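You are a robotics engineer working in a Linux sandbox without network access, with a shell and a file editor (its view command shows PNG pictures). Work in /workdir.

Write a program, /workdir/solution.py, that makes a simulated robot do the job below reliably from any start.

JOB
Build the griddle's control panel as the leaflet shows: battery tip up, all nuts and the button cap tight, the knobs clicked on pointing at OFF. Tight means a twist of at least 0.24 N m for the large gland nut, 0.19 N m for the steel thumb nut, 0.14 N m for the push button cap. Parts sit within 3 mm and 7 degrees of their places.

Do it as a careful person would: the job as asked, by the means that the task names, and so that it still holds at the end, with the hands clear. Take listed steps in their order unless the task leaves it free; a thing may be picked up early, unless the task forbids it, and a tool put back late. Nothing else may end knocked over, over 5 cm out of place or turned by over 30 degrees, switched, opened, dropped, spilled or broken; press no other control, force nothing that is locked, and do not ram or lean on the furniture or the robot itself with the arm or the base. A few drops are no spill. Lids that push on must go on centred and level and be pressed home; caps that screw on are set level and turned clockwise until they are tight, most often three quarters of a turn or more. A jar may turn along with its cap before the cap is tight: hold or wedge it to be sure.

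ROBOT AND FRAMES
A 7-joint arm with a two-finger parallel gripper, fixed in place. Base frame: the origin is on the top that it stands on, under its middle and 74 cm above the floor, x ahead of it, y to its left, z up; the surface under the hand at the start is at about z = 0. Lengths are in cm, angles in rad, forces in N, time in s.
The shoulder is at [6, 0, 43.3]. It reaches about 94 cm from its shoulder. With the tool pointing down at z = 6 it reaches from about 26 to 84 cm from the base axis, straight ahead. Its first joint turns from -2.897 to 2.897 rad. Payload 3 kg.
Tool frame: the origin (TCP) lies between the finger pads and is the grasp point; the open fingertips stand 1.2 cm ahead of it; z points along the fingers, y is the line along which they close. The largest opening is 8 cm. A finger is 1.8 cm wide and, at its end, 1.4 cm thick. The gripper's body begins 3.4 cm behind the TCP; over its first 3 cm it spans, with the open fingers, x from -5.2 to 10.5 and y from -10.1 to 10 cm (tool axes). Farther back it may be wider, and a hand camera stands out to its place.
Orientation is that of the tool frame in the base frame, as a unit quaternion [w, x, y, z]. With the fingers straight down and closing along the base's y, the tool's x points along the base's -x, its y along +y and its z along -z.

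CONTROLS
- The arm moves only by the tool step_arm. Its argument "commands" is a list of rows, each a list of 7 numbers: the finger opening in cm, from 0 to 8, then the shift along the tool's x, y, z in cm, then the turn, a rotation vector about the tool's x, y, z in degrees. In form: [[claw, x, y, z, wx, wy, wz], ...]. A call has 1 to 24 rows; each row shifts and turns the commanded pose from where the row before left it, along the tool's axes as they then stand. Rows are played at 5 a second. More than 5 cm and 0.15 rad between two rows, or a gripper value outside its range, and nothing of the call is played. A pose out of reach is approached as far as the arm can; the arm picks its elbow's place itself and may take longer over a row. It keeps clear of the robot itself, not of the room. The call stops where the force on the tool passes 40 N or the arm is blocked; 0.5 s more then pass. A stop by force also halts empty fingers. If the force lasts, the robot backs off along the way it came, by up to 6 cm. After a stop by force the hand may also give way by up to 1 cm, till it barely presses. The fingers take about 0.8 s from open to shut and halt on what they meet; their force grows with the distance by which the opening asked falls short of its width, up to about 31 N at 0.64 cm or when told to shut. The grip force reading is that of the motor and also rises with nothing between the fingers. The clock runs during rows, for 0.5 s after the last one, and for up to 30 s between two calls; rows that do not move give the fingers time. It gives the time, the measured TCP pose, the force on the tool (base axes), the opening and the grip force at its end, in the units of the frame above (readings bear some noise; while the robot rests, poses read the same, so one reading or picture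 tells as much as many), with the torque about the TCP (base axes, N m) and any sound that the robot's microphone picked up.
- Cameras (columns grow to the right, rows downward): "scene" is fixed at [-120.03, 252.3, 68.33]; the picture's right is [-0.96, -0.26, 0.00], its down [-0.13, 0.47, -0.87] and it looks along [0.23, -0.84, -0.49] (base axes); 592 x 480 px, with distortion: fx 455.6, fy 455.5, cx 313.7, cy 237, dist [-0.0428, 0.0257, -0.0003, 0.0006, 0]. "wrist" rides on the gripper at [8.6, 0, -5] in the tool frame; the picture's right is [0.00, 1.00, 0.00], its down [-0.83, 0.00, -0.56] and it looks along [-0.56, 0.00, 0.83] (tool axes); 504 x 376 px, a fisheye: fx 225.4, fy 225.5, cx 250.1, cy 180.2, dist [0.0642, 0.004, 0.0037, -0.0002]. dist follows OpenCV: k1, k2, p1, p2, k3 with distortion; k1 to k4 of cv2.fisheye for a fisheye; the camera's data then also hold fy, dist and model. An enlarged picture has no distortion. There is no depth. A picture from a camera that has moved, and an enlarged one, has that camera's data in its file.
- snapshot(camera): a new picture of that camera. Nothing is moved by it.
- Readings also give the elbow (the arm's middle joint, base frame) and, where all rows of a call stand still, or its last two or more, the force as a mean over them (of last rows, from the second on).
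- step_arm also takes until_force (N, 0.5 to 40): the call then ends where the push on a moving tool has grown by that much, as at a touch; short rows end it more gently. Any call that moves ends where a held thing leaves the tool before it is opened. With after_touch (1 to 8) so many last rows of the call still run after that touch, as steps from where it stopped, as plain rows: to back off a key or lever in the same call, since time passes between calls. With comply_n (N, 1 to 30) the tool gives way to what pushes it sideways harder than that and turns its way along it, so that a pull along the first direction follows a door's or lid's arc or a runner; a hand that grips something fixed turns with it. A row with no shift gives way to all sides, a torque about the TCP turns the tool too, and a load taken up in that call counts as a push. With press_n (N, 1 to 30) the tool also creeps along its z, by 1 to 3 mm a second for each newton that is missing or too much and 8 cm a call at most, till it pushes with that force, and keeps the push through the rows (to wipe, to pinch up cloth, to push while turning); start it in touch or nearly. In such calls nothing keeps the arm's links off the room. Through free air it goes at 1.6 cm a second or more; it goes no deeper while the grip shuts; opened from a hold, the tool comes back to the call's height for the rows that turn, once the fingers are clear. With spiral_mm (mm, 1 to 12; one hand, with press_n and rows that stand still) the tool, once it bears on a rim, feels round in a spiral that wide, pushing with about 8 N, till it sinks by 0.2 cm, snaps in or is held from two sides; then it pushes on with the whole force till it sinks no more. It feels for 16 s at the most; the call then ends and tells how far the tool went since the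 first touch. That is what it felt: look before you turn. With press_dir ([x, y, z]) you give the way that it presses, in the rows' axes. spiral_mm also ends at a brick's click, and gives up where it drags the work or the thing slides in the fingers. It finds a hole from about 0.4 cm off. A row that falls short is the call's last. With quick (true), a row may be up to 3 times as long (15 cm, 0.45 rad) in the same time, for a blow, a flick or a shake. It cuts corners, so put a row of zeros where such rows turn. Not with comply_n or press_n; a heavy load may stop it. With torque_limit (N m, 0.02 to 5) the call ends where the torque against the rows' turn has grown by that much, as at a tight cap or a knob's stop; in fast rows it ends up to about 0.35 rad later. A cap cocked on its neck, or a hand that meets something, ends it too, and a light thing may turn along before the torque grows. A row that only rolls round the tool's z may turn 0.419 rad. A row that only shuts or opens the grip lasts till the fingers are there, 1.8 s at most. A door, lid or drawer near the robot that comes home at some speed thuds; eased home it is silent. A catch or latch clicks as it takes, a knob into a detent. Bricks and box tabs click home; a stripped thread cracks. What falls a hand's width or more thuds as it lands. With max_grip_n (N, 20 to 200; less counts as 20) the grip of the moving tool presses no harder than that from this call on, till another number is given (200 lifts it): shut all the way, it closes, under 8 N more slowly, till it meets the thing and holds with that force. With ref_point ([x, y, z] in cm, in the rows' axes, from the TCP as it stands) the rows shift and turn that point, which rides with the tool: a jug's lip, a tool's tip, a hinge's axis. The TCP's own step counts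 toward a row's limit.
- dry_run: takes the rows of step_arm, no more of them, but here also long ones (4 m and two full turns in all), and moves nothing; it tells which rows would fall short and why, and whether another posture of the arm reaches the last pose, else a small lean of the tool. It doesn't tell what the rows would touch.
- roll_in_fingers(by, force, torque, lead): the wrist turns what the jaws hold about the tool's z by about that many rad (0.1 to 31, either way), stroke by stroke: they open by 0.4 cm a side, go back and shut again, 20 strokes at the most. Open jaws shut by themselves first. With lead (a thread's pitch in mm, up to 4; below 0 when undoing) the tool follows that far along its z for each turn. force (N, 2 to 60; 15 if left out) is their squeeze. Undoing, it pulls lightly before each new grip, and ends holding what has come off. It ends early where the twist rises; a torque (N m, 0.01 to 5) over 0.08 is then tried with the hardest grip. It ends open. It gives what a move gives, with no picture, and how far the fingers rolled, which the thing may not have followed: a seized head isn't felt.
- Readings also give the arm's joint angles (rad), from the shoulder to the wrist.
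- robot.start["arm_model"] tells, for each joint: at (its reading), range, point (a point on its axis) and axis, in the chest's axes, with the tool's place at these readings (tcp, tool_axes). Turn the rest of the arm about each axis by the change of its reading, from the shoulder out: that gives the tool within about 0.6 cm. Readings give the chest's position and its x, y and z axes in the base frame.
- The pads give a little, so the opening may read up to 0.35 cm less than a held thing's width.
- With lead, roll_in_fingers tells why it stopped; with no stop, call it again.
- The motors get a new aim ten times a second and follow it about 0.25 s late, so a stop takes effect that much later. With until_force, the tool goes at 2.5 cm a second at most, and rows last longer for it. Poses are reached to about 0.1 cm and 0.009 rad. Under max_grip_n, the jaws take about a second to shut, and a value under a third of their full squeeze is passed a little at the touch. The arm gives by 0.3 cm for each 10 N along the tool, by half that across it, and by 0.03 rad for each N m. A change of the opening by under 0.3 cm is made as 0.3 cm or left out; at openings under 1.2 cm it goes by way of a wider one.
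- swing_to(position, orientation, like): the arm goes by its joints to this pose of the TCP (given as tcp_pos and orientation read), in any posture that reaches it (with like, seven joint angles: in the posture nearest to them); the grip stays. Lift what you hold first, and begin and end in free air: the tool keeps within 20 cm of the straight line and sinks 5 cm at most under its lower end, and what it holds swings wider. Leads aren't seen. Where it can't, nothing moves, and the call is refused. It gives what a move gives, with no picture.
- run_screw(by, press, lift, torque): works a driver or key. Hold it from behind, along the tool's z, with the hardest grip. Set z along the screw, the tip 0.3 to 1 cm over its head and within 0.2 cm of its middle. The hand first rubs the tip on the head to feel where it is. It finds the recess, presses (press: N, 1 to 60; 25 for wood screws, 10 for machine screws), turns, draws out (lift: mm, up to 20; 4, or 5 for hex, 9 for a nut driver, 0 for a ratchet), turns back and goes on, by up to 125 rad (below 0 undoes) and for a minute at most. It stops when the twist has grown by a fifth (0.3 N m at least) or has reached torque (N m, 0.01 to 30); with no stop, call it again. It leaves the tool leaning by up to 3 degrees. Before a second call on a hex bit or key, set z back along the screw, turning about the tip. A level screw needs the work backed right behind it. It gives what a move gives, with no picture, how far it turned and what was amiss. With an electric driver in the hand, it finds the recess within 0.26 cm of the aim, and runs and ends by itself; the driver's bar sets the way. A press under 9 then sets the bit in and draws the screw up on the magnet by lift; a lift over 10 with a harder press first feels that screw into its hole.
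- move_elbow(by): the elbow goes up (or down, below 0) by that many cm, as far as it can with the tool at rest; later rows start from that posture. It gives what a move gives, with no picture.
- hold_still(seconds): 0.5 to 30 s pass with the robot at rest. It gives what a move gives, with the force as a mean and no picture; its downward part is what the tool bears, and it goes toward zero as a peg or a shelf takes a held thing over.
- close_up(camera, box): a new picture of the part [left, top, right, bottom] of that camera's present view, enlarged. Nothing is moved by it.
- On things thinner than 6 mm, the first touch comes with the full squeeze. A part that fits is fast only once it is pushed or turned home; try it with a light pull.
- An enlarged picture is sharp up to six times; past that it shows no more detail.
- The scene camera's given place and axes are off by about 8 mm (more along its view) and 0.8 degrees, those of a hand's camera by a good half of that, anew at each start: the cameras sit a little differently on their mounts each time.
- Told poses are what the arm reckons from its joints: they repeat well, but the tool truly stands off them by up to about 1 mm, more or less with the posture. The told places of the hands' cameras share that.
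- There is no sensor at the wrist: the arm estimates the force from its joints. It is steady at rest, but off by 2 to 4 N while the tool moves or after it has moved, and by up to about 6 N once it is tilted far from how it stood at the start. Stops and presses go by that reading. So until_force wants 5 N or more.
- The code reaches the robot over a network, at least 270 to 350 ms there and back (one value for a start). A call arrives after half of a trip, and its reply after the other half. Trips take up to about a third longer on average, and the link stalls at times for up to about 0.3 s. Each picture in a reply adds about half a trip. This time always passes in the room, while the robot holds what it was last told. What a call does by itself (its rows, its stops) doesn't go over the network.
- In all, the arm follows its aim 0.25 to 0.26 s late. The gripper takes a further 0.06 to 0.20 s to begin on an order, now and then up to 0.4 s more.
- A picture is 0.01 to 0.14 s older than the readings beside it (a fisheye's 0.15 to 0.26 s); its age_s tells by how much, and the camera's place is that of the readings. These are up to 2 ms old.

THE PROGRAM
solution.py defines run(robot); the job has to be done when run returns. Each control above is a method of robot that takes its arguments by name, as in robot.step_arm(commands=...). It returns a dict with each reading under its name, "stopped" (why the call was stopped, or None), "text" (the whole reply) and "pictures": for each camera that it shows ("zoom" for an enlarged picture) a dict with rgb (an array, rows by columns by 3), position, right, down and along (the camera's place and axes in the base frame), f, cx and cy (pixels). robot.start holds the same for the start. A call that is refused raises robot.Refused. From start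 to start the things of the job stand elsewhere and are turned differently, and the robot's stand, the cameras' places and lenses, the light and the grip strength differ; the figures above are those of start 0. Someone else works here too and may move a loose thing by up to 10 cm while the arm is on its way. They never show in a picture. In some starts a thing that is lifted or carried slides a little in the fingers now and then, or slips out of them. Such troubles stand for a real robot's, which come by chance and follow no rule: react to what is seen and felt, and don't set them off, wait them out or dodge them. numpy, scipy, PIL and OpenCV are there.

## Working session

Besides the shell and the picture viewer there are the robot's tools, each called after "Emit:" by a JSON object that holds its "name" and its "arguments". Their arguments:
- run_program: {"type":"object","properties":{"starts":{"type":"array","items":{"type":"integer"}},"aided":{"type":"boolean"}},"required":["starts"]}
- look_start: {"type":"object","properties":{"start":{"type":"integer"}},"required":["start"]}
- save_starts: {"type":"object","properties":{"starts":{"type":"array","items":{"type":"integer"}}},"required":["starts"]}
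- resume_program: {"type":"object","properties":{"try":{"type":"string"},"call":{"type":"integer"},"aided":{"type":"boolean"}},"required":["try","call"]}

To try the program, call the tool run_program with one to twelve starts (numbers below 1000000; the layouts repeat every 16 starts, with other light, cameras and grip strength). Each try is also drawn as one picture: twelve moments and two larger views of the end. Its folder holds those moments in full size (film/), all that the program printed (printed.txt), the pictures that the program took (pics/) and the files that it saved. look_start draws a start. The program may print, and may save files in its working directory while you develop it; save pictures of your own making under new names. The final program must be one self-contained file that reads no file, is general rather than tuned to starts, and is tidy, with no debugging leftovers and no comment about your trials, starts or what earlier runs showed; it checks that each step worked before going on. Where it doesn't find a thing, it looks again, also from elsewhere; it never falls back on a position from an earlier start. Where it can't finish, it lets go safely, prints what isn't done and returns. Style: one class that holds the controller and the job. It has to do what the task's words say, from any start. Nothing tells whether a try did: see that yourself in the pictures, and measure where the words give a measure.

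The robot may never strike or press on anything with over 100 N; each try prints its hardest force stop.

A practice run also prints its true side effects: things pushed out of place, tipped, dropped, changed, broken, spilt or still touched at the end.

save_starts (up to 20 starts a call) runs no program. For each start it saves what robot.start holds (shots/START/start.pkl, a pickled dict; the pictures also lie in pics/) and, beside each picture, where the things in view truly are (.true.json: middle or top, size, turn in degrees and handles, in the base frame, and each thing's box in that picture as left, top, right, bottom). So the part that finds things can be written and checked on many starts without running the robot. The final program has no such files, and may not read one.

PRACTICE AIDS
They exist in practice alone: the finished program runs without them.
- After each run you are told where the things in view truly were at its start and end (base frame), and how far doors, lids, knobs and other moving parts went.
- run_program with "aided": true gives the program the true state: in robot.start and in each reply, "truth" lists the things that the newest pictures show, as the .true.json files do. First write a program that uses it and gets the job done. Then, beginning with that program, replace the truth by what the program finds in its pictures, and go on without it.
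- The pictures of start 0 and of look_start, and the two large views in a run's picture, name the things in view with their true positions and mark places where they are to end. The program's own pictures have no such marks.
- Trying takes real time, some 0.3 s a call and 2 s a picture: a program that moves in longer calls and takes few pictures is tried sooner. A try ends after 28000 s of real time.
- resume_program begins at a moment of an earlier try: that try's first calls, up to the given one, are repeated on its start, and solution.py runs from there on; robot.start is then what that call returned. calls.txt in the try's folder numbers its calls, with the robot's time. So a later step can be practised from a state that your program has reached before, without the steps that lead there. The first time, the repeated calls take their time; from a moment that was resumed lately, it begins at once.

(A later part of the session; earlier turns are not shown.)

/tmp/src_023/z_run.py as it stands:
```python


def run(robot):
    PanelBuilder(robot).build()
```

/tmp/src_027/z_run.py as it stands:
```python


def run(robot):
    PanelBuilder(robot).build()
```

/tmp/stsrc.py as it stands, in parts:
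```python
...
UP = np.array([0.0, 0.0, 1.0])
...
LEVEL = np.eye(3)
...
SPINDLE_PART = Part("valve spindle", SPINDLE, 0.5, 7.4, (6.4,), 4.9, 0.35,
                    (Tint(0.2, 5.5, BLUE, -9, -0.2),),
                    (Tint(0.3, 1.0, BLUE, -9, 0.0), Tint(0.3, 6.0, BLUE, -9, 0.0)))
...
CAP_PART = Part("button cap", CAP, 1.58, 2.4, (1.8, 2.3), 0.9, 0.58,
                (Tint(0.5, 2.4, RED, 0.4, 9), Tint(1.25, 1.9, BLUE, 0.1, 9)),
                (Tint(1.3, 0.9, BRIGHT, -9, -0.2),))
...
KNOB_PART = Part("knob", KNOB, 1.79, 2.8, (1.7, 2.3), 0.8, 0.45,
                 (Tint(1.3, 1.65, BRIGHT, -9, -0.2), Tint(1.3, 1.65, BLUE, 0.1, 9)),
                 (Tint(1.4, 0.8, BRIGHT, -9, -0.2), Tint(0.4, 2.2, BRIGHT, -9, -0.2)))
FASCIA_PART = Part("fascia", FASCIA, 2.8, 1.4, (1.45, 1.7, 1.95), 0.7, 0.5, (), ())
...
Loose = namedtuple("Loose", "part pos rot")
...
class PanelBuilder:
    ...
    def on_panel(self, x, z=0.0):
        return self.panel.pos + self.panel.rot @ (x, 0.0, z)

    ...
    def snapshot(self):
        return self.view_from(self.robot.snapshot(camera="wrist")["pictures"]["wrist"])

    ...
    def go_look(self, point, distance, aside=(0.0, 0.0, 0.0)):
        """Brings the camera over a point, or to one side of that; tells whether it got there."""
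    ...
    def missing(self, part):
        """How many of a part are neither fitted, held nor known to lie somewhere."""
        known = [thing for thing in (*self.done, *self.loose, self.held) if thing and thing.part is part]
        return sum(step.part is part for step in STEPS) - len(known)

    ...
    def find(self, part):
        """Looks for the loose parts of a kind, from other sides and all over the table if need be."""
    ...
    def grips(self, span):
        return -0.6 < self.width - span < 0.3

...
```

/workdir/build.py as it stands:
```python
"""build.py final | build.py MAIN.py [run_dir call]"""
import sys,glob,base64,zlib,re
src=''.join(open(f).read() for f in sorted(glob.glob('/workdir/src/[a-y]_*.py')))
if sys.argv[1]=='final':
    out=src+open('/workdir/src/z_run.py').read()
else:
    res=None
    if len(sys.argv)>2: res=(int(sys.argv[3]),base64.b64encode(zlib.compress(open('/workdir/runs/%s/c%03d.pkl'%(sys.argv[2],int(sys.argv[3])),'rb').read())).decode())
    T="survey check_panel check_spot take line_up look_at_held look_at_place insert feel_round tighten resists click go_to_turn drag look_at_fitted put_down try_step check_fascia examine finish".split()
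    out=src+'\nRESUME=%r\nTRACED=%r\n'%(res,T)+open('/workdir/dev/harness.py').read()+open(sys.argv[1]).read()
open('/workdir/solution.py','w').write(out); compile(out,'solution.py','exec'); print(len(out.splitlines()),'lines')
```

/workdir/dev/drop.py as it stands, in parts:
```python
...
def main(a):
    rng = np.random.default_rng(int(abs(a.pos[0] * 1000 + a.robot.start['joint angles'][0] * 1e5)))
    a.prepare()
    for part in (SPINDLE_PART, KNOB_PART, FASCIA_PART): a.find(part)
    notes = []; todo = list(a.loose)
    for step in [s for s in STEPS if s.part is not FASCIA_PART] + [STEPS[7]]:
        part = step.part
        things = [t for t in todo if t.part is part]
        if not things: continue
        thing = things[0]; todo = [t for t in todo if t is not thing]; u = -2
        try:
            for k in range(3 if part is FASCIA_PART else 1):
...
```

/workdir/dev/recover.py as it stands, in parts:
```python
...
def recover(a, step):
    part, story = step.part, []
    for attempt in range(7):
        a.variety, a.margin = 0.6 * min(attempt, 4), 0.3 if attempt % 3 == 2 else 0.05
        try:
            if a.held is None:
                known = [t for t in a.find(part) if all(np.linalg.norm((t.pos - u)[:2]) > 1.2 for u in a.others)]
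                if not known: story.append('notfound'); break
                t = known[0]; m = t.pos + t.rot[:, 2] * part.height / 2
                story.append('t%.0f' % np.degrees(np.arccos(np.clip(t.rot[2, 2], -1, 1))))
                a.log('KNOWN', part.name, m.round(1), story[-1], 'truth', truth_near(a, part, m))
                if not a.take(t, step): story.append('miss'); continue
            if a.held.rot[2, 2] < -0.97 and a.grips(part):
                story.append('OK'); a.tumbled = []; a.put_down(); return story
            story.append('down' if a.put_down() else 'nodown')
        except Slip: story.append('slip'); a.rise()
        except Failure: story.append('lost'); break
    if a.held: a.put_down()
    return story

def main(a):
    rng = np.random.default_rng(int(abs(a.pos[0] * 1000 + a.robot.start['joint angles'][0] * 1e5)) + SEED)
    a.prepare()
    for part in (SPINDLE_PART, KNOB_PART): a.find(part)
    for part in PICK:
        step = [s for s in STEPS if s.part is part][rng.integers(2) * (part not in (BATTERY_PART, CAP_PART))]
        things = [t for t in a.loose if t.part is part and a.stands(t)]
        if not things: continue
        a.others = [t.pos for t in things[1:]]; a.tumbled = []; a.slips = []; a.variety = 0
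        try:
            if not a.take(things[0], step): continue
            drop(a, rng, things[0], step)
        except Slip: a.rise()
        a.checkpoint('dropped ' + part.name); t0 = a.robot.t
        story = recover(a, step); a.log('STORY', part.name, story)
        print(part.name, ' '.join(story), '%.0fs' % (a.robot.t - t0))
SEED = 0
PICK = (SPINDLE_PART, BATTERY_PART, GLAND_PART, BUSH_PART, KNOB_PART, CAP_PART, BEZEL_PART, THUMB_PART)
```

View /workdir/runs/029_start54/film.png

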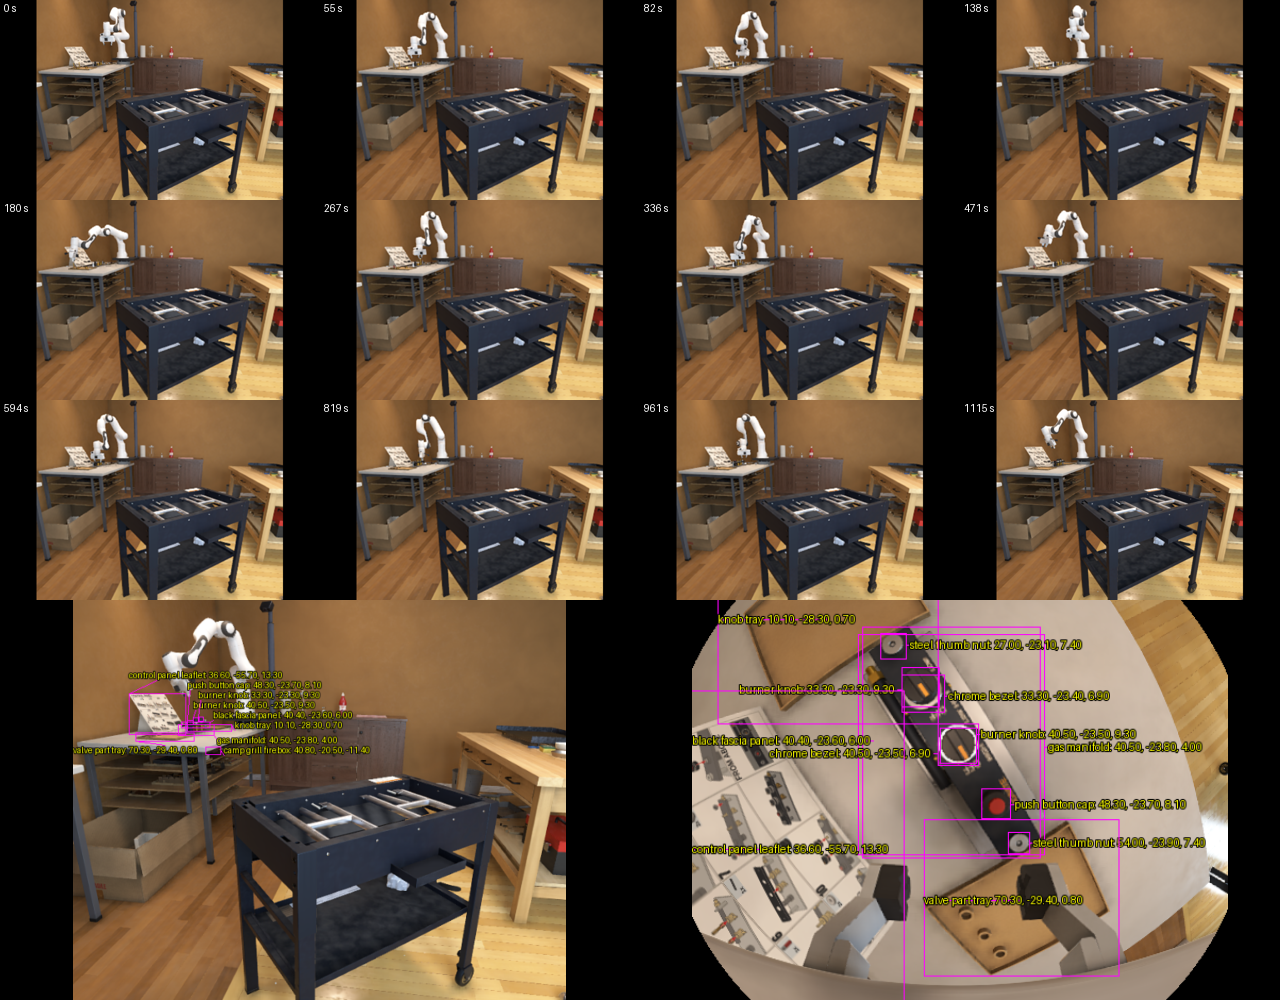

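```bash
cd /workdir; for r in 029_start54 029_start57; do echo == $r; grep -n "STOP" runs/$r/log.txt | grep -v "until=\|torqu=" | cut -c1-220; done; grep -n -i "force" runs/029_start54/calls.txt | head; grep -c . runs/029_start54/calls.txt; grep -h "SLIP" runs/029_*/log.txt
```

```text
== 029_start54
127:  #93 t206 step press=8.0 spira=3.0 4r c0.0 [0.00 0.00 0.00 0d] > 33.38 -23.16 8.39 F -0 -2 0.2 Tz 0.01 w0.94 STOP in row 4: it sank and bears again, or is held from t {'the tool went since the first touch': '[0.03, 
440:  #271 t593 step press=8.0 spira=3.0 4r c0.0 [0.00 0.00 0.00 0d] > 40.43 -23.61 7.04 F -1 1 -2.1 Tz 0.00 w5.58 STOP in row 4: it sank and bears again, or is held from t {'the tool went since the first touch': '[-0.14
== 029_start57
293:  #181 t363 step press=8.0 spira=3.0 4r c0.0 [0.00 0.00 0.00 0d] > 38.37 6.24 6.69 F -1 -0 1.1 Tz 0.07 w3.31 STOP in row 4: it sank and bears again, or is held from t {'the tool went since the first touch': '[-0.08, 
439:  #271 t568 step press=8.0 spira=3.0 4r c0.0 [0.00 0.00 0.00 0d] > 43.68 11.66 8.85 F -0 -1 1.2 Tz 0.04 w1.33 STOP in row 4: the force on the tool passed its limit at  {'the tool went since the first touch': '[-0.15,
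853:  #520 t1157 step press=8.0 spira=3.0 4r c0.0 [0.00 0.00 0.00 0d] > 33.25 0.98 8.05 F -1 1 1.1 Tz 0.15 w4.29 STOP in row 4: it sank and bears again, or is held from t {'the tool went since the first touch': '[-0.01, 
946:  #570 t1244 step press=8.0 spira=3.0 4r c0.0 [0.00 0.00 0.00 0d] > 33.26 1.07 9.72 F -2 -0 2.1 Tz 0.07 w3.47 STOP in row 4: it sank and bears again, or is held from t {'the tool went since the first touch': '[0.06, 
516
```

```bash
cd /workdir; sed -n 425,447p runs/029_start57/log.txt | cut -c1-330; echo; grep -n "passed its limit\|blocked" runs/029_start54/log.txt | cut -c1-200 | head -40; cat runs/029_start54/printed.txt | head
```

```text
> line_up ('battery', -7.8)
  #265 swing 43.7 11.7 15.3 [0.2, 0.2, 0.0, 2.7, -0.1, 0.2, -3.1] 
> look_at_held
     locate BATTERY v267 s0.67 43.56 11.61 10.80 d -0.14 -0.10 0.00 yaw 15.4 tilt 1.1
     fit BATTERY v267 s0.66 43.58 11.61 10.83 d 0.02 0.00 0.03 yaw 15.4 tilt 1.4
< look_at_held True cpu 0.3 ('held', array([-0.15,  0.03,  4.52]), array([ 0.03, -0.  , -1.  ]))
> look_at_place ('battery', -7.8)
     locate station v268 s0.82 43.80 11.64 -0.00 d 0.05 -0.08 0.00 yaw -0.0 tilt 0.0
< look_at_place True cpu 0.3 ('held', array([-0.15,  0.03,  4.52]), array([ 0.03, -0.  , -1.  ]))
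< line_up  cpu 0.8 ('held', array([-0.15,  0.03,  4.52]), array([ 0.03, -0.  , -1.  ]))
> insert ('battery', -7.8) 
  #269 t561 step 1r c0.0 [0.10 0.04 2.72 -0d] > 43.77 11.72 12.56 F -1 -0 0.7 Tz 0.01 w1.33  
  #270 t563 step until=7.0 14r c0.0 [-0.10 -0.00 3.45 0d] > 43.83 11.72 12.12 F -2 -1 0.7 Tz 0.01 w1.33 STOP in row 4: the force on the tool changed by as much a 
> feel_round
  #271 t568 step press=8.0 spira=3.0 4r c0.0 [0.00 0.00 0.00 0d] > 43.68 11.66 8.85 F -0 -1 1.2 Tz 0.04 w1.33 STOP in row 4: the force on the tool passed its limit at  {'the tool went since the first touch': '[-0.15, -0.04, -3.24]'}
< feel_round None cpu 0.0 ('held', array([-0.15,  0.03,  4.52]), array([ 0.03, -0.  , -1.  ]))
< insert True cpu 0.0 ('held', array([-0.15,  0.03,  4.52]), array([ 0.03, -0.  , -1.  ]))
  #272 t569 step 1r c2.4 [0.00 0.00 0.00 0d] > 43.68 11.66 8.84 F 0 -2 0.5 Tz 0.03 w2.42  
  #273 t570 step 2r c2.4 [0.11 -0.02 -3.00 0d] > 43.71 11.61 11.88 F -1 -1 -0.4 Tz 0.08 w2.42  
> finish ('battery', -7.8)
> look_at_fitted ('battery', -7.8)
     locate station v274 s0.70 43.81 11.69 -0.03 d 0.01 0.05 -0.43 yaw -0.0 tilt 0.0
< look_at_fitted  cpu 0.1 

800:  #485 t1067 step until=24.0 24r c0.0 [-0.02 -0.02 1.65 0d] > 40.46 -23.51 12.01 F -0 -1 -0.7 Tz -0.10 w0.00 STOP in row 18: the force on the tool passed its limit at {'heard': 'snap'}
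848:  #511 t1108 step until=24.0 24r c0.0 [-0.02 0.00 1.67 0d] > 33.30 -23.34 11.99 F -0 0 1.2 Tz -0.01 w0.00 STOP in row 12: the force on the tool passed its limit at {'heard': 'snap'}
The control panel is built.
 spi:32 spi:36 bus:33 bus:35 nut:93 nut:99 bat:29 fas(2):99 nut:134 nut:136 cap:84 bez:40 bez:37 kno:43 kno:41 | calls 516 time 1114 cpu 135
```

```bash
cd /workdir; python - <<'E'
s=open('dev/recover.py').read()
s=s.replace("a.grips(part):","a.grips(2 * part.radius):").replace("range(7)","range(9)")
s=s.replace("""        print(part.name, ' '.join(story), '%.0fs' % (a.robot.t - t0))
""","""        print(part.name[-5:], ' '.join(story), '%.0fs' % (a.robot.t - t0), end='; ')
        if a.missing(part) > 0 and a.go_look(a.on_panel(0.0), 45.0):
            a.snapshot()
            key = 'cap' if part is CAP_PART else part.name
            for t in a.robot.truth:
                c = np.array(t['centre'])
                if key in t['name'] and 'tray' not in t['name'] and 'camp' not in t['name'] and all(np.linalg.norm((c - u.pos)[:2]) > 1.2 for u in a.loose if u.part is part):
                    fake = part._replace(radius=max(part.radius, 0.4 * part.height), height=2 * part.radius) if 30 < t['tilt'] < 150 else part._replace(waist=0)
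                    a.loose.append(Loose(fake, c - fake.height / 2 * UP, LEVEL))
""")
s=s.replace("for part in (SPINDLE_PART, KNOB_PART): a.find(part)","for part in (SPINDLE_PART, KNOB_PART, FASCIA_PART): a.find(part)")
open('dev/recover.py','w').write(s)
E
python build.py dev/recover.py
```

```text
2119 lines
```

Emit:
{"name": "run_program", "arguments": {"starts": [3,6,8,11], "aided": true}}

```text
start 3: the program ran to its end; ended at 2151 s after 728 calls; force stops 0; side effects: none; picture: runs/030_start3/film.png
truly, at the start (base frame, cm): gas manifold middle [30.9, -2.3, 4.0], turned -139.0 degrees; black fascia panel middle [42.5, -13.7, 0.7], turned -140.0 degrees; brass valve spindle middle [66.5, 12.8, 4.1], turned -135.0 degrees; white seal bush middle [58.1, 21.1, 1.2], turned -18.0 degrees; chrome bezel middle [17.5, -25.7, 1.2], turned 140.0 degrees; brass valve spindle middle [58.0, 4.3, 4.1], turned -135.0 degrees; white seal bush middle [57.2, 12.3, 1.2], turned -10.0 degrees; chrome bezel middle [10.3, -30.8, 1.2], turned -135.0 degrees; red igniter battery middle [64.3, 6.7, 2.9], turned -72.0 degrees; large gland nut middle [52.7, 24.5, 1.3], turned -179.0 degrees; steel thumb nut middle [14.8, -16.6, 1.2], turned -95.0 degrees; burner knob middle [22.8, -30.5, 1.8], turned -135.0 degrees; large gland nut middle [47.4, 17.0, 1.3], turned -135.0 degrees; steel thumb nut middle [10.5, -23.5, 1.2], turned -20.0 degrees; burner knob middle [16.9, -34.4, 1.8], turned -31.0 degrees; push button cap middle [3.1, -26.2, 1.6], turned -135.0 degrees
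truly, at the end (base frame, cm): gas manifold middle [30.9, -2.3, 4.0], turned -139.0 degrees; black fascia panel middle [42.5, -13.7, 0.7], turned -140.0 degrees; brass valve spindle middle [66.5, 12.7, 4.1], turned -135.0 degrees; chrome bezel middle [49.5, 0.1, 0.8], turned -178.0 degrees; brass valve spindle middle [35.0, -2.0, 2.6], turned -71.0 degrees; white seal bush middle [47.7, 18.9, 1.2], turned -25.0 degrees; chrome bezel middle [10.3, -30.8, 1.2], turned -135.0 degrees; red igniter battery middle [41.3, 29.3, 2.5], turned -31.0 degrees; large gland nut middle [52.7, 24.5, 1.3], turned -180.0 degrees; steel thumb nut middle [14.8, -16.7, 1.2], turned -95.0 degrees; burner knob middle [22.8, -30.7, 1.8], turned -134.0 degrees; large gland nut middle [51.9, 14.5, 1.3], turned 109.0 degrees; steel thumb nut middle [54.0, 8.2, 1.2], turned -107.0 degrees; burner knob middle [35.6, 23.9, 1.4], turned -45.0 degrees; push button cap middle [13.8, -36.7, 1.6], turned 128.0 degrees; valve part tray middle [56.2, 14.5, 0.8], turned -135.0 degrees
indle t80 miss t80 miss t80 miss t80 miss t80 miss t80 miss t80 miss t80 miss t80 miss 95s; ttery t0 OK 49s; SLIP 206 [54.35 15.66  7.71]
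d nut t90 down t179 slip t180 miss t179 down t90 down t0 OK 441s; SLIP 296 [57.25 12.33  9.48]
 bush t0 OK 47s; knob t68 down t0 OK 330s; n cap t0 OK 56s; SLIP 516 [43.07 -5.69 15.91]
bezel t149 slip notfound 746s; b nut t0 OK 68s;  | calls 723 time 2151 cpu 928

start 6: the program ran to its end; ended at 1383 s after 547 calls; force stops 0; side effects: none; picture: runs/030_start6/film.png
truly, at the start (base frame, cm): gas manifold middle [40.5, -23.7, 4.0], turned 179.0 degrees; black fascia panel middle [40.1, -39.2, 0.7], turned 174.0 degrees; brass valve spindle middle [76.0, -38.0, 4.1], turned -180.0 degrees; white seal bush middle [78.7, -15.1, 0.8], turned -17.0 degrees; chrome bezel middle [16.2, -25.4, 1.2], turned -17.0 degrees; brass valve spindle middle [64.0, -38.0, 4.1], turned -180.0 degrees; white seal bush middle [58.0, -37.3, 0.8], turned 2.0 degrees; red igniter battery middle [70.9, -41.3, 2.9], turned -2.0 degrees; large gland nut middle [77.5, -32.1, 1.3], turned -15.0 degrees; steel thumb nut middle [17.4, -20.2, 1.2], turned 174.0 degrees; large gland nut middle [65.9, -27.2, 1.3], turned 39.0 degrees; camp grill firebox middle [40.8, -20.5, -11.4], turned 180.0 degrees; valve part tray middle [70.0, -29.5, 0.8], turned -180.0 degrees; knob tray middle [10.1, -28.3, 0.7], turned 174.0 degrees; control panel leaflet middle [36.6, -55.7, 13.3], turned -179.0 degrees
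truly, at the end (base frame, cm): gas manifold middle [40.5, -23.7, 4.0], turned 178.0 degrees; black fascia panel middle [40.1, -39.2, 0.7], turned 174.0 degrees; brass valve spindle middle [76.2, -38.0, 4.1], turned 179.0 degrees; white seal bush middle [64.3, -32.5, 1.2], turned -33.0 degrees; brass valve spindle middle [62.0, -8.7, 3.7], turned 151.0 degrees; white seal bush middle [58.0, -37.3, 0.8], turned 2.0 degrees; chrome bezel middle [2.5, -24.4, 1.2], turned -105.0 degrees; red igniter battery middle [67.5, -20.5, 2.9], turned 12.0 degrees; steel thumb nut middle [17.4, -20.2, 1.2], turned 173.0 degrees; burner knob middle [11.4, -34.9, 1.8], turned 103.0 degrees; large gland nut middle [77.9, -8.4, 0.9], turned 66.0 degrees; steel thumb nut middle [76.2, -21.5, 1.2], turned 159.0 degrees; burner knob middle [10.6, -29.0, 1.8], turned 160.0 degrees; push button cap middle [3.4, -33.6, 1.6], turned -38.0 degrees; control panel leaflet middle [36.6, -55.7, 13.3], turned -179.0 degrees; valve part tray middle [70.4, -29.4, 0.8], turned 179.0 degrees
indle t95 down t92 down t0 OK 183s; ttery t0 OK 50s; d nut t0 OK 49s;  bush t0 OK 44s; n cap t0 OK 66s; bezel t19 down t0 OK 125s; b nut t47 miss t180 down t179 miss t179 down t178 down t180 miss t179 down t179 down t179 miss 559s;  | calls 543 time 1383 cpu 369

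start 8: the program ran to its end; ended at 1564 s after 572 calls; force stops 0; side effects: none; picture: runs/030_start8/film.png
truly, at the start (base frame, cm): gas manifold middle [25.4, 14.5, 4.0], turned -94.0 degrees; black fascia panel middle [38.4, 13.6, 0.7], turned -96.0 degrees; brass valve spindle middle [38.8, 52.0, 4.1], turned -93.0 degrees; white seal bush middle [41.6, 36.8, 1.2], turned 146.0 degrees; chrome bezel middle [26.1, -13.2, 1.2], turned 26.0 degrees; brass valve spindle middle [38.1, 40.0, 4.1], turned -93.0 degrees; white seal bush middle [22.1, 47.3, 1.2], turned 175.0 degrees; chrome bezel middle [29.0, -19.5, 1.2], turned -90.0 degrees; red igniter battery middle [38.4, 46.0, 2.9], turned -93.0 degrees; large gland nut middle [25.6, 54.9, 1.3], turned 86.0 degrees; steel thumb nut middle [20.7, -8.5, 1.2], turned -90.0 degrees; burner knob middle [37.1, -8.1, 1.8], turned -150.0 degrees; large gland nut middle [24.7, 42.6, 1.3], turned 129.0 degrees; steel thumb nut middle [20.7, -14.7, 1.2], turned -90.0 degrees; burner knob middle [39.1, -23.4, 1.8], turned -117.0 degrees; push button cap middle [22.5, -22.8, 1.6], turned 83.0 degrees
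truly, at the end (base frame, cm): gas manifold middle [25.4, 14.5, 4.0], turned -94.0 degrees; black fascia panel middle [38.4, 13.6, 0.7], turned -96.0 degrees; brass valve spindle middle [38.8, 52.0, 4.1], turned -93.0 degrees; white seal bush middle [26.7, 16.5, 2.0], turned 72.0 degrees; chrome bezel middle [9.6, 55.7, 0.8], turned 127.0 degrees; brass valve spindle middle [9.0, 43.5, 3.7], turned -54.0 degrees; white seal bush middle [22.1, 47.3, 1.2], turned 175.0 degrees; chrome bezel middle [29.0, -19.5, 1.2], turned -90.0 degrees; red igniter battery middle [32.7, 40.1, 2.9], turned -83.0 degrees; large gland nut middle [25.6, 54.9, 1.3], turned 86.0 degrees; steel thumb nut middle [27.1, 46.4, 1.2], turned -81.0 degrees; burner knob middle [37.1, -8.1, 1.8], turned -150.0 degrees; large gland nut middle [23.6, 40.5, 1.3], turned -48.0 degrees; push button cap middle [29.6, -10.4, 1.6], turned -175.0 degrees; valve part tray middle [29.9, 46.5, 0.8], turned -93.0 degrees; long wind guard middle [34.7, 47.5, -11.7], turned -90.0 degrees
indle t0 OK 48s; ttery t0 OK 50s; d nut t0 OK 62s;  bush t0 miss t0 miss t0 miss t0 miss t0 miss t0 miss t0 miss t0 miss t0 miss 169s; n cap lost 549s; bezel t58 down t0 OK 156s; b nut t176 down t180 down t0 OK 202s;  | calls 561 time 1563 cpu 660

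start 11: the program ran to its end; ended at 1679 s after 620 calls; force stops 0; side effects: none; picture: runs/030_start11/film.png
truly, at the start (base frame, cm): gas manifold middle [25.2, 19.0, 4.0], turned -90.0 degrees; black fascia panel middle [36.9, 19.5, 0.7], turned -88.0 degrees; brass valve spindle middle [38.0, 56.0, 4.1], turned -90.0 degrees; white seal bush middle [38.8, 40.6, 1.2], turned 57.0 degrees; chrome bezel middle [27.5, -5.3, 1.2], turned -102.0 degrees; brass valve spindle middle [38.0, 44.0, 4.1], turned -90.0 degrees; white seal bush middle [26.7, 45.6, 1.2], turned -22.0 degrees; chrome bezel middle [26.7, -14.1, 1.2], turned -70.0 degrees; red igniter battery middle [41.7, 49.5, 2.9], turned -11.0 degrees; large gland nut middle [25.2, 55.0, 1.3], turned 39.0 degrees; steel thumb nut middle [20.7, -3.5, 1.2], turned -90.0 degrees; burner knob middle [37.7, -5.5, 1.8], turned -90.0 degrees; large gland nut middle [20.0, 42.1, 1.3], turned -110.0 degrees; steel thumb nut middle [20.7, -9.7, 1.2], turned -90.0 degrees; burner knob middle [34.5, -11.9, 1.8], turned 69.0 degrees; push button cap middle [20.7, -16.4, 1.6], turned -90.0 degrees
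truly, at the end (base frame, cm): gas manifold middle [25.2, 19.0, 4.0], turned -90.0 degrees; black fascia panel middle [36.9, 19.5, 0.7], turned -88.0 degrees; brass valve spindle middle [38.0, 56.0, 4.1], turned -90.0 degrees; white seal bush middle [38.8, 40.6, 1.2], turned 57.0 degrees; chrome bezel middle [25.5, 15.5, 2.0], turned -52.0 degrees; brass valve spindle middle [8.4, 46.1, 3.7], turned -15.0 degrees; white seal bush middle [20.6, 49.9, 1.2], turned 22.0 degrees; chrome bezel middle [26.7, -14.1, 1.2], turned -70.0 degrees; red igniter battery middle [32.5, 43.9, 2.9], turned -11.0 degrees; large gland nut middle [25.2, 55.0, 1.3], turned 39.0 degrees; steel thumb nut middle [22.9, 1.8, 1.1], turned 0.0 degrees; burner knob middle [37.7, -5.5, 1.8], turned -90.0 degrees; large gland nut middle [8.8, 57.7, 0.9], turned -81.0 degrees; steel thumb nut middle [20.7, -9.7, 1.2], turned -90.0 degrees; burner knob middle [28.9, 1.6, 2.8], turned 136.0 degrees; push button cap middle [35.5, -13.3, 1.6], turned -169.0 degrees
indle t74 down t0 OK 114s; ttery t0 OK 58s; d nut t20 OK 50s;  bush t0 OK 48s; knob notfound 631s; n cap t0 down t0 OK 126s; bezel t10 miss t0 miss t0 miss t0 miss t0 miss t0 miss t0 miss t0 miss t0 miss 223s; b nut t90 miss t90 miss t90 miss t90 miss t90 miss t90 miss t90 miss t90 miss t90 miss 114s;  | calls 612 time 1678 cpu 662
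```

```bash
cd /workdir; awk '/CHECKPOINT.*dropped button cap/,/STORY button cap/' runs/030_start8/log.txt | grep -v "swing\|REFUSED" | cut -c1-190 | head -50
```

```text
CHECKPOINT 212 dropped button cap
     locate TRAY v215 s0.84 29.36 -15.25 -0.00 d -0.05 -0.07 -0.00 yaw -90.0 tilt 0.0
     spot KNOB v215 s0.79 23.04 -6.90 0.40 d 0.00 0.00 0.00 yaw 0.0 tilt 0.0
     spot KNOB v215 s0.72 38.89 -23.13 0.40 d 0.00 0.00 0.00 yaw 0.0 tilt 0.0
     spot KNOB v215 s0.65 37.08 -8.07 0.40 d 0.00 0.00 0.00 yaw 0.0 tilt 0.0
     spot KNOB v215 s0.58 22.66 -6.59 0.40 d 0.00 0.00 0.00 yaw 0.0 tilt 0.0
   stock: fascia [38.4 13.5  0. ]; seal bush [22.1 47.3  0.4]; seal bush [26.7 16.5  1.2]; valve spindle [ 9.  43.5 -0. ]; gland nut [25.7 54.9  0.4]; valve spindle [38.8 51.9  0.4]; battery
> check_spot  button cap 
     spot CAP v217 s0.83 23.14 -6.69 0.40 d 0.00 0.00 0.00 yaw -0.0 tilt 0.0
     fit CAP vNone s0.49 50.53 -6.51 1.61 d -0.08 0.05 0.06 yaw 97.5 tilt 88.6
     fit CAP vNone s0.08 52.94 -7.23 2.86 d 0.11 -0.08 0.07 yaw 67.4 tilt 132.2
     fit CAP vNone s0.16 50.63 -5.46 -0.03 d 0.02 -0.03 -0.00 yaw 0.0 tilt 2.0
     fit CAP vNone s0.16 50.61 -6.19 1.17 d 0.01 0.10 0.08 yaw 135.0 tilt 43.8
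     fit CAP vNone s0.53 38.59 -23.01 3.05 d 0.06 -0.14 -0.14 yaw -45.0 tilt 133.8
     fit CAP vNone s0.52 38.12 -22.69 1.97 d -0.02 0.02 0.01 yaw 162.9 tilt 95.8
     fit CAP vNone s0.52 38.43 -22.67 3.12 d -0.11 0.10 0.34 yaw -179.9 tilt 173.8
     fit CAP vNone s0.42 38.60 -23.44 1.54 d -0.05 -0.13 0.05 yaw 112.5 tilt 45.3
     fit CAP vNone s0.40 38.07 -22.53 0.33 d -0.08 -0.02 -0.05 yaw 0.0 tilt 1.6
     fit CAP vNone s0.25 27.85 1.96 2.69 d -0.05 0.08 -0.07 yaw -15.9 tilt 89.5
     fit CAP vNone s0.26 27.62 -1.27 3.94 d -0.01 0.08 -0.06 yaw 179.7 tilt 131.4
     fit CAP vNone s0.26 26.74 -1.09 2.28 d 0.04 0.12 -0.02 yaw 0.1 tilt 46.7
     fit CAP vNone s0.17 29.53 -1.12 1.22 d 0.15 -0.03 0.04 yaw -0.0 tilt 3.9
     fit CAP vNone s0.22 28.55 -1.34 3.60 d -0.04 0.01 0.02 yaw 179.9 tilt 174.8
     fit CAP vNone s0.09 31.20 7.17 2.77 d 0.03 0.08 0.05 yaw 145.6 tilt 89.8
     fit CAP vNone s0.25 26.76 4.67 2.22 d -0.06 -0.04 -0.04 yaw 90.0 tilt 46.2
     fit CAP vNone s0.21 26.88 3.76 3.97 d -0.07 0.10 0.01 yaw -90.0 tilt 136.2
     fit CAP vNone s0.28 27.21 7.64 3.67 d -0.11 0.08 0.14 yaw -180.0 tilt 178.7
     fit CAP vNone s0.29 27.11 7.83 1.05 d -0.07 0.13 -0.08 yaw -0.0 tilt 2.9
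     fit CAP vNone s0.23 22.74 5.34 2.15 d -0.11 -0.03 -0.08 yaw 90.0 tilt 45.7
     fit CAP vNone s0.22 23.53 7.77 2.68 d 0.20 -0.02 -0.01 yaw 64.2 tilt 92.1
     fit CAP vNone s0.17 23.03 6.27 3.93 d 0.05 -0.01 -0.01 yaw 90.0 tilt 135.0
     fit CAP vNone s0.20 22.70 7.94 3.58 d -0.12 0.12 0.06 yaw 180.0 tilt 177.4
     fit CAP vNone s0.23 26.26 -0.95 2.60 d -0.06 0.12 0.01 yaw 82.9 tilt 92.0
     fit CAP vNone s0.19 23.00 0.80 3.77 d -0.18 -0.05 -0.05 yaw 135.0 tilt 133.5
     fit CAP vNone s0.38 15.60 -22.11 1.91 d -0.07 -0.07 0.01 yaw 162.3 tilt 93.3
     fit CAP vNone s0.25 19.31 -22.81 3.20 d -0.02 -0.09 0.06 yaw 45.0 tilt 134.8
     fit CAP vNone s0.22 15.49 -19.89 2.73 d -0.08 -0.02 0.01 yaw 180.0 tilt 177.3
     fit CAP vNone s0.22 14.65 -19.96 1.42 d -0.01 -0.00 -0.01 yaw 22.6 tilt 42.0
     fit CAP vNone s0.20 15.43 -19.96 0.31 d -0.00 -0.09 -0.01 yaw -0.0 tilt 2.6
     fit CAP vNone s0.51 23.37 -6.44 0.33 d 0.12 0.24 -0.02 yaw -0.2 tilt 7.7
     fit CAP vNone s0.43 21.77 -6.34 1.55 d 0.03 0.32 0.07 yaw -0.2 tilt 44.3
     fit CAP vNone s0.40 23.04 -6.56 2.91 d 0.05 -0.02 0.15 yaw 180.0 tilt 177.8
     fit CAP vNone s0.32 23.26 -6.61 2.98 d -0.07 0.05 -0.19 yaw 112.7 tilt 137.4
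     fit CAP vNone s0.19 23.88 -7.57 1.89 d 0.01 0.15 -0.05 yaw 162.8 tilt 88.5
     fit CAP vNone s0.31 35.11 -0.09 2.75 d 0.03 0.04 0.00 yaw 90.3 tilt 139.0
     fit CAP vNone s0.21 35.18 -1.82 1.66 d -0.01 -0.15 0.15 yaw 82.4 tilt 82.3
     fit CAP vNone s0.21 35.56 -0.02 1.11 d 0.15 -0.09 0.06 yaw -112.4 tilt 47.6
     fit CAP vNone s0.18 35.41 -0.70 2.33 d 0.03 -0.06 -0.01 yaw -179.9 tilt 176.2
     fit CAP vNone s0.19 35.16 -0.75 -0.08 d 0.05 0.02 -0.01 yaw 0.0 tilt 1.1
     fit CAP vNone s0.26 36.64 -7.95 1.81 d -0.09 -0.02 -0.13 yaw 110.9 tilt 92.0
```

```bash
cd /workdir; awk '/CHECKPOINT.*dropped thumb/,/STORY thumb/' runs/030_start6/log.txt | grep -v "swing\|REFUSED\|stock\|TRAY\|check_spot\|examine\|LIE" | sed -e "s/ cpu [0-9.]*//" | cut -c1-170 | head -90
```

```text
CHECKPOINT 356 dropped thumb nut
     spot THUMB_NUT v361 s0.84 17.41 -20.15 0.40 d 0.00 0.00 0.00 yaw -0.0 tilt 0.0
     fit THUMB_NUT vNone s0.40 9.64 -30.80 1.48 d 0.11 0.03 -0.09 yaw 65.5 tilt 85.2
     fit THUMB_NUT vNone s0.36 10.45 -29.43 1.27 d 0.10 -0.10 0.04 yaw -90.1 tilt 41.6
     fit THUMB_NUT vNone s0.30 10.17 -30.64 2.25 d 0.08 0.02 -0.04 yaw -90.2 tilt 132.3
     fit THUMB_NUT vNone s0.29 10.50 -30.06 0.43 d 0.04 0.05 0.03 yaw -0.0 tilt 2.3
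     fit THUMB_NUT vNone s0.25 10.42 -30.36 1.93 d -0.04 0.02 0.03 yaw -179.9 tilt 174.7
     fit THUMB_NUT vNone s0.42 19.02 -21.84 2.21 d -0.07 0.07 -0.05 yaw 60.1 tilt 129.6
     fit THUMB_NUT vNone s0.53 19.00 -22.07 0.96 d -0.03 -0.09 -0.23 yaw -149.8 tilt 47.1
     fit THUMB_NUT vNone s0.43 18.79 -22.15 1.71 d -0.03 -0.05 -0.16 yaw -180.0 tilt 171.5
     fit THUMB_NUT vNone s0.33 18.59 -22.44 0.45 d 0.04 0.06 0.08 yaw 0.0 tilt 3.4
     fit THUMB_NUT vNone s0.30 17.30 -23.31 1.57 d -0.00 0.10 0.03 yaw 41.8 tilt 89.1
     fit THUMB_NUT vNone s0.35 34.89 -27.92 2.25 d -0.12 -0.07 -0.07 yaw 82.9 tilt 86.8
     fit THUMB_NUT vNone s0.31 33.13 -25.87 1.99 d -0.07 0.03 0.02 yaw -0.1 tilt 47.6
     fit THUMB_NUT vNone s0.23 31.49 -25.31 3.02 d 0.01 -0.07 -0.01 yaw 89.9 tilt 139.9
     fit THUMB_NUT vNone s0.19 35.13 -25.39 1.17 d 0.10 -0.09 0.03 yaw -0.0 tilt 7.4
     fit THUMB_NUT vNone s0.20 34.90 -25.59 2.65 d -0.13 -0.16 0.01 yaw -179.8 tilt 170.8
     fit THUMB_NUT vNone s0.41 37.94 -27.88 2.28 d 0.01 0.02 -0.03 yaw 84.1 tilt 87.6
     fit THUMB_NUT vNone s0.31 40.21 -26.04 1.95 d 0.05 0.04 -0.02 yaw 0.1 tilt 41.2
     fit THUMB_NUT vNone s0.20 40.38 -26.03 3.05 d 0.08 0.04 0.01 yaw 0.0 tilt 134.1
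     fit THUMB_NUT vNone s0.24 39.62 -28.74 2.69 d 0.01 0.04 0.04 yaw 179.9 tilt 173.9
     fit THUMB_NUT vNone s0.21 42.11 -25.47 1.15 d -0.02 0.01 0.01 yaw 0.0 tilt 3.9
     fit THUMB_NUT vNone s0.32 35.51 -35.42 0.68 d 0.01 0.02 -0.10 yaw -89.9 tilt 47.6
     fit THUMB_NUT vNone s0.29 35.58 -36.43 -0.18 d -0.09 0.04 -0.13 yaw 0.1 tilt 5.9
     fit THUMB_NUT vNone s0.24 35.62 -37.01 1.77 d -0.02 -0.12 -0.06 yaw -89.9 tilt 140.0
     fit THUMB_NUT vNone s0.28 35.74 -36.70 1.06 d -0.01 -0.05 -0.06 yaw -93.8 tilt 93.4
     fit THUMB_NUT vNone s0.18 35.99 -38.22 1.40 d -0.08 -0.03 -0.05 yaw -179.9 tilt 175.5
     fit THUMB_NUT vNone s0.36 22.94 -25.42 2.34 d 0.09 -0.01 -0.01 yaw 178.3 tilt 91.9
     fit THUMB_NUT vNone s0.32 25.10 -27.94 1.15 d -0.07 -0.11 -0.02 yaw -0.1 tilt 5.5
     fit THUMB_NUT vNone s0.30 25.68 -28.48 1.96 d -0.04 0.14 -0.05 yaw 120.1 tilt 41.2
     fit THUMB_NUT vNone s0.29 25.57 -28.50 3.10 d -0.01 -0.02 0.03 yaw -60.0 tilt 134.1
     fit THUMB_NUT vNone s0.29 25.15 -27.77 2.71 d 0.12 0.07 0.03 yaw 179.8 tilt 173.5
     fit THUMB_NUT vNone s0.31 33.97 -20.91 2.20 d -0.05 -0.04 -0.07 yaw 172.3 tilt 82.3
     fit THUMB_NUT vNone s0.23 33.33 -20.64 1.97 d 0.09 -0.02 0.04 yaw -0.2 tilt 41.0
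     fit THUMB_NUT vNone s0.23 33.38 -21.12 2.96 d -0.06 -0.10 -0.03 yaw -30.1 tilt 131.8
     fit THUMB_NUT vNone s0.17 33.66 -20.88 1.09 d 0.03 -0.04 -0.01 yaw -0.1 tilt 4.9
     fit THUMB_NUT vNone s0.27 40.98 -21.05 2.21 d -0.02 0.12 -0.06 yaw 173.2 tilt 85.1
     fit THUMB_NUT vNone s0.29 40.07 -20.82 1.82 d 0.02 0.10 -0.11 yaw 0.2 tilt 48.6
     fit THUMB_NUT vNone s0.30 40.55 -21.27 2.98 d -0.03 -0.08 -0.01 yaw 0.3 tilt 125.3
     fit THUMB_NUT vNone s0.19 40.59 -21.20 1.09 d 0.03 -0.05 -0.02 yaw -0.0 tilt 3.0
     fit THUMB_NUT vNone s0.16 40.52 -20.73 2.67 d 0.09 0.02 0.07 yaw 179.7 tilt 171.6
     fit THUMB_NUT vNone s0.32 30.48 -34.96 0.71 d -0.06 0.03 -0.10 yaw -90.1 tilt 47.1
     fit THUMB_NUT vNone s0.23 31.14 -35.89 -0.08 d 0.13 0.12 -0.07 yaw 0.1 tilt 4.5
     fit THUMB_NUT vNone s0.26 30.64 -36.11 1.08 d 0.02 0.10 -0.07 yaw -93.6 tilt 91.0
     fit THUMB_NUT vNone s0.19 30.60 -35.75 1.89 d 0.07 0.04 0.01 yaw -90.1 tilt 136.8
     fit THUMB_NUT vNone s0.31 18.97 -16.92 1.47 d 0.03 0.01 -0.05 yaw -94.3 tilt 91.2
     fit THUMB_NUT vNone s0.19 18.17 -15.99 1.15 d 0.03 -0.03 -0.02 yaw 90.0 tilt 46.0
     fit THUMB_NUT vNone s0.31 19.34 -16.93 1.56 d -0.08 0.07 0.01 yaw 85.8 tilt 89.5
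     fit THUMB_NUT vNone s0.18 22.54 -16.36 1.20 d 0.04 0.06 -0.01 yaw -150.0 tilt 43.6
     fit THUMB_NUT vNone s0.18 21.70 -16.52 1.81 d 0.04 -0.08 -0.07 yaw -179.9 tilt 176.0
     fit THUMB_NUT vNone s0.15 21.59 -16.40 0.40 d -0.07 0.18 0.01 yaw 0.3 tilt 9.2
     fit THUMB_NUT vNone s0.15 22.28 -16.99 2.17 d 0.04 -0.04 -0.11 yaw -29.9 tilt 129.9
     fit THUMB_NUT vNone s0.22 26.23 -36.88 1.09 d 0.13 -0.12 0.01 yaw -9.9 tilt 91.2
     fit THUMB_NUT vNone s0.27 26.14 -34.60 0.74 d 0.12 -0.03 0.01 yaw -89.9 tilt 46.4
     fit THUMB_NUT vNone s0.21 26.01 -35.58 -0.08 d 0.13 -0.14 0.02 yaw 0.0 tilt 2.0
     fit THUMB_NUT vNone s0.20 26.17 -34.91 1.78 d 0.02 0.00 -0.01 yaw 59.6 tilt 126.0
     fit THUMB_NUT vNone s0.17 25.79 -35.64 1.42 d -0.10 -0.07 0.02 yaw 180.0 tilt 178.0
     fit THUMB_NUT vNone s0.25 22.98 -19.99 1.12 d 0.15 -0.14 -0.01 yaw -178.2 tilt 93.8
     fit THUMB_NUT vNone s0.22 24.03 -21.56 0.80 d 0.04 0.02 0.01 yaw 180.0 tilt 40.9
     fit THUMB_NUT vNone s0.19 23.24 -21.49 -0.06 d -0.04 0.05 -0.03 yaw -0.0 tilt 5.0
     fit THUMB_NUT vNone s0.15 23.83 -20.51 1.93 d -0.03 0.02 0.07 yaw -0.1 tilt 140.0
     fit THUMB_NUT vNone s0.17 23.39 -20.99 1.44 d 0.10 0.02 -0.03 yaw -180.0 tilt 178.0
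     fit THUMB_NUT vNone s0.41 22.95 -22.89 1.09 d 0.08 0.04 0.00 yaw 178.4 tilt 93.7
     fit THUMB_NUT vNone s0.23 24.02 -21.59 0.76 d -0.02 0.02 0.02 yaw 180.0 tilt 40.2
     fit THUMB_NUT vNone s0.21 23.07 -25.27 -0.06 d 0.05 -0.09 0.02 yaw -0.0 tilt 1.3
     fit THUMB_NUT vNone s0.17 23.08 -24.93 1.90 d 0.10 -0.02 0.09 yaw 90.1 tilt 132.6
     fit THUMB_NUT vNone s0.16 23.21 -24.78 1.42 d 0.05 0.14 0.00 yaw -180.0 tilt 178.7
     fit THUMB_NUT vNone s0.29 23.00 -22.04 1.14 d 0.07 -0.00 0.01 yaw 179.2 tilt 94.1
     fit THUMB_NUT vNone s0.22 24.01 -21.67 0.83 d 0.05 -0.02 0.04 yaw 179.9 tilt 40.2
     fit THUMB_NUT vNone s0.17 23.21 -24.74 -0.03 d -0.04 0.07 0.00 yaw -0.0 tilt 2.3
     fit THUMB_NUT vNone s0.14 23.88 -21.04 1.93 d 0.05 0.08 0.08 yaw 0.0 tilt 143.4
     fit THUMB_NUT vNone s0.17 23.22 -24.75 1.48 d 0.10 0.06 0.02 yaw -180.0 tilt 177.3
     fit THUMB_NUT vNone s0.20 5.35 -24.42 1.16 d -0.05 -0.02 -0.01 yaw 179.9 tilt 40.7
     fit THUMB_NUT vNone s-0.02 2.86 -26.24 1.48 d 0.03 0.02 -0.03 yaw 117.1 tilt 90.8
     fit THUMB_NUT vNone s0.17 4.84 -24.83 2.19 d 0.03 -0.03 -0.04 yaw 149.0 tilt 126.9
     fit THUMB_NUT vNone s0.24 19.56 -34.30 1.08 d 0.02 0.06 -0.07 yaw 159.5 tilt 93.5
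     fit THUMB_NUT vNone s0.00 13.79 -43.74 1.17 d 0.00 0.00 0.00 yaw -42.4 tilt 90.0
     fit THUMB_NUT vNone s0.30 16.67 -41.83 0.77 d 0.15 -0.06 -0.05 yaw -90.0 tilt 44.9
     fit THUMB_NUT vNone s0.30 16.45 -43.36 1.89 d 0.07 -0.01 0.01 yaw -90.0 tilt 134.1
     fit THUMB_NUT vNone s0.02 13.73 -43.05 1.54 d -0.08 -0.02 0.04 yaw 180.0 tilt 179.4
     fit THUMB_NUT vNone s0.08 14.81 -42.27 -0.01 d 0.07 -0.03 -0.01 yaw 0.0 tilt 1.5
     fit THUMB_NUT vNone s0.30 18.78 -39.68 1.10 d -0.01 0.10 -0.02 yaw -0.8 tilt 87.0
     fit THUMB_NUT vNone s0.24 17.87 -41.99 0.81 d 0.01 -0.06 0.03 yaw -90.0 tilt 44.0
     fit THUMB_NUT vNone s0.15 19.83 -41.44 1.77 d 0.06 0.09 -0.07 yaw 30.8 tilt 126.8
     fit THUMB_NUT vNone s0.31 20.01 -29.11 1.12 d -0.02 0.13 0.00 yaw 157.8 tilt 93.9
     lie THUMB_NUT v363 s0.72 18.97 -22.04 0.98 d -0.02 0.03 0.02 yaw -148.2 tilt 46.6
KNOWN thumb nut [ 18.5 -22.2   1.5] t47 truth [18.5, -22.3, 1.4] t46
> take ('thumb nut', array([ 18.97, -22.04,   0.98])) ('thumb nut', 13.5)
> drag ('thumb nut', array([ 18.97, -22.04,   0.98]))
     locate THUMB_NUT v368 s0.69 18.98 -22.01 0.91 d 0.01 0.03 -0.07 yaw -148.2 tilt 46.6
```

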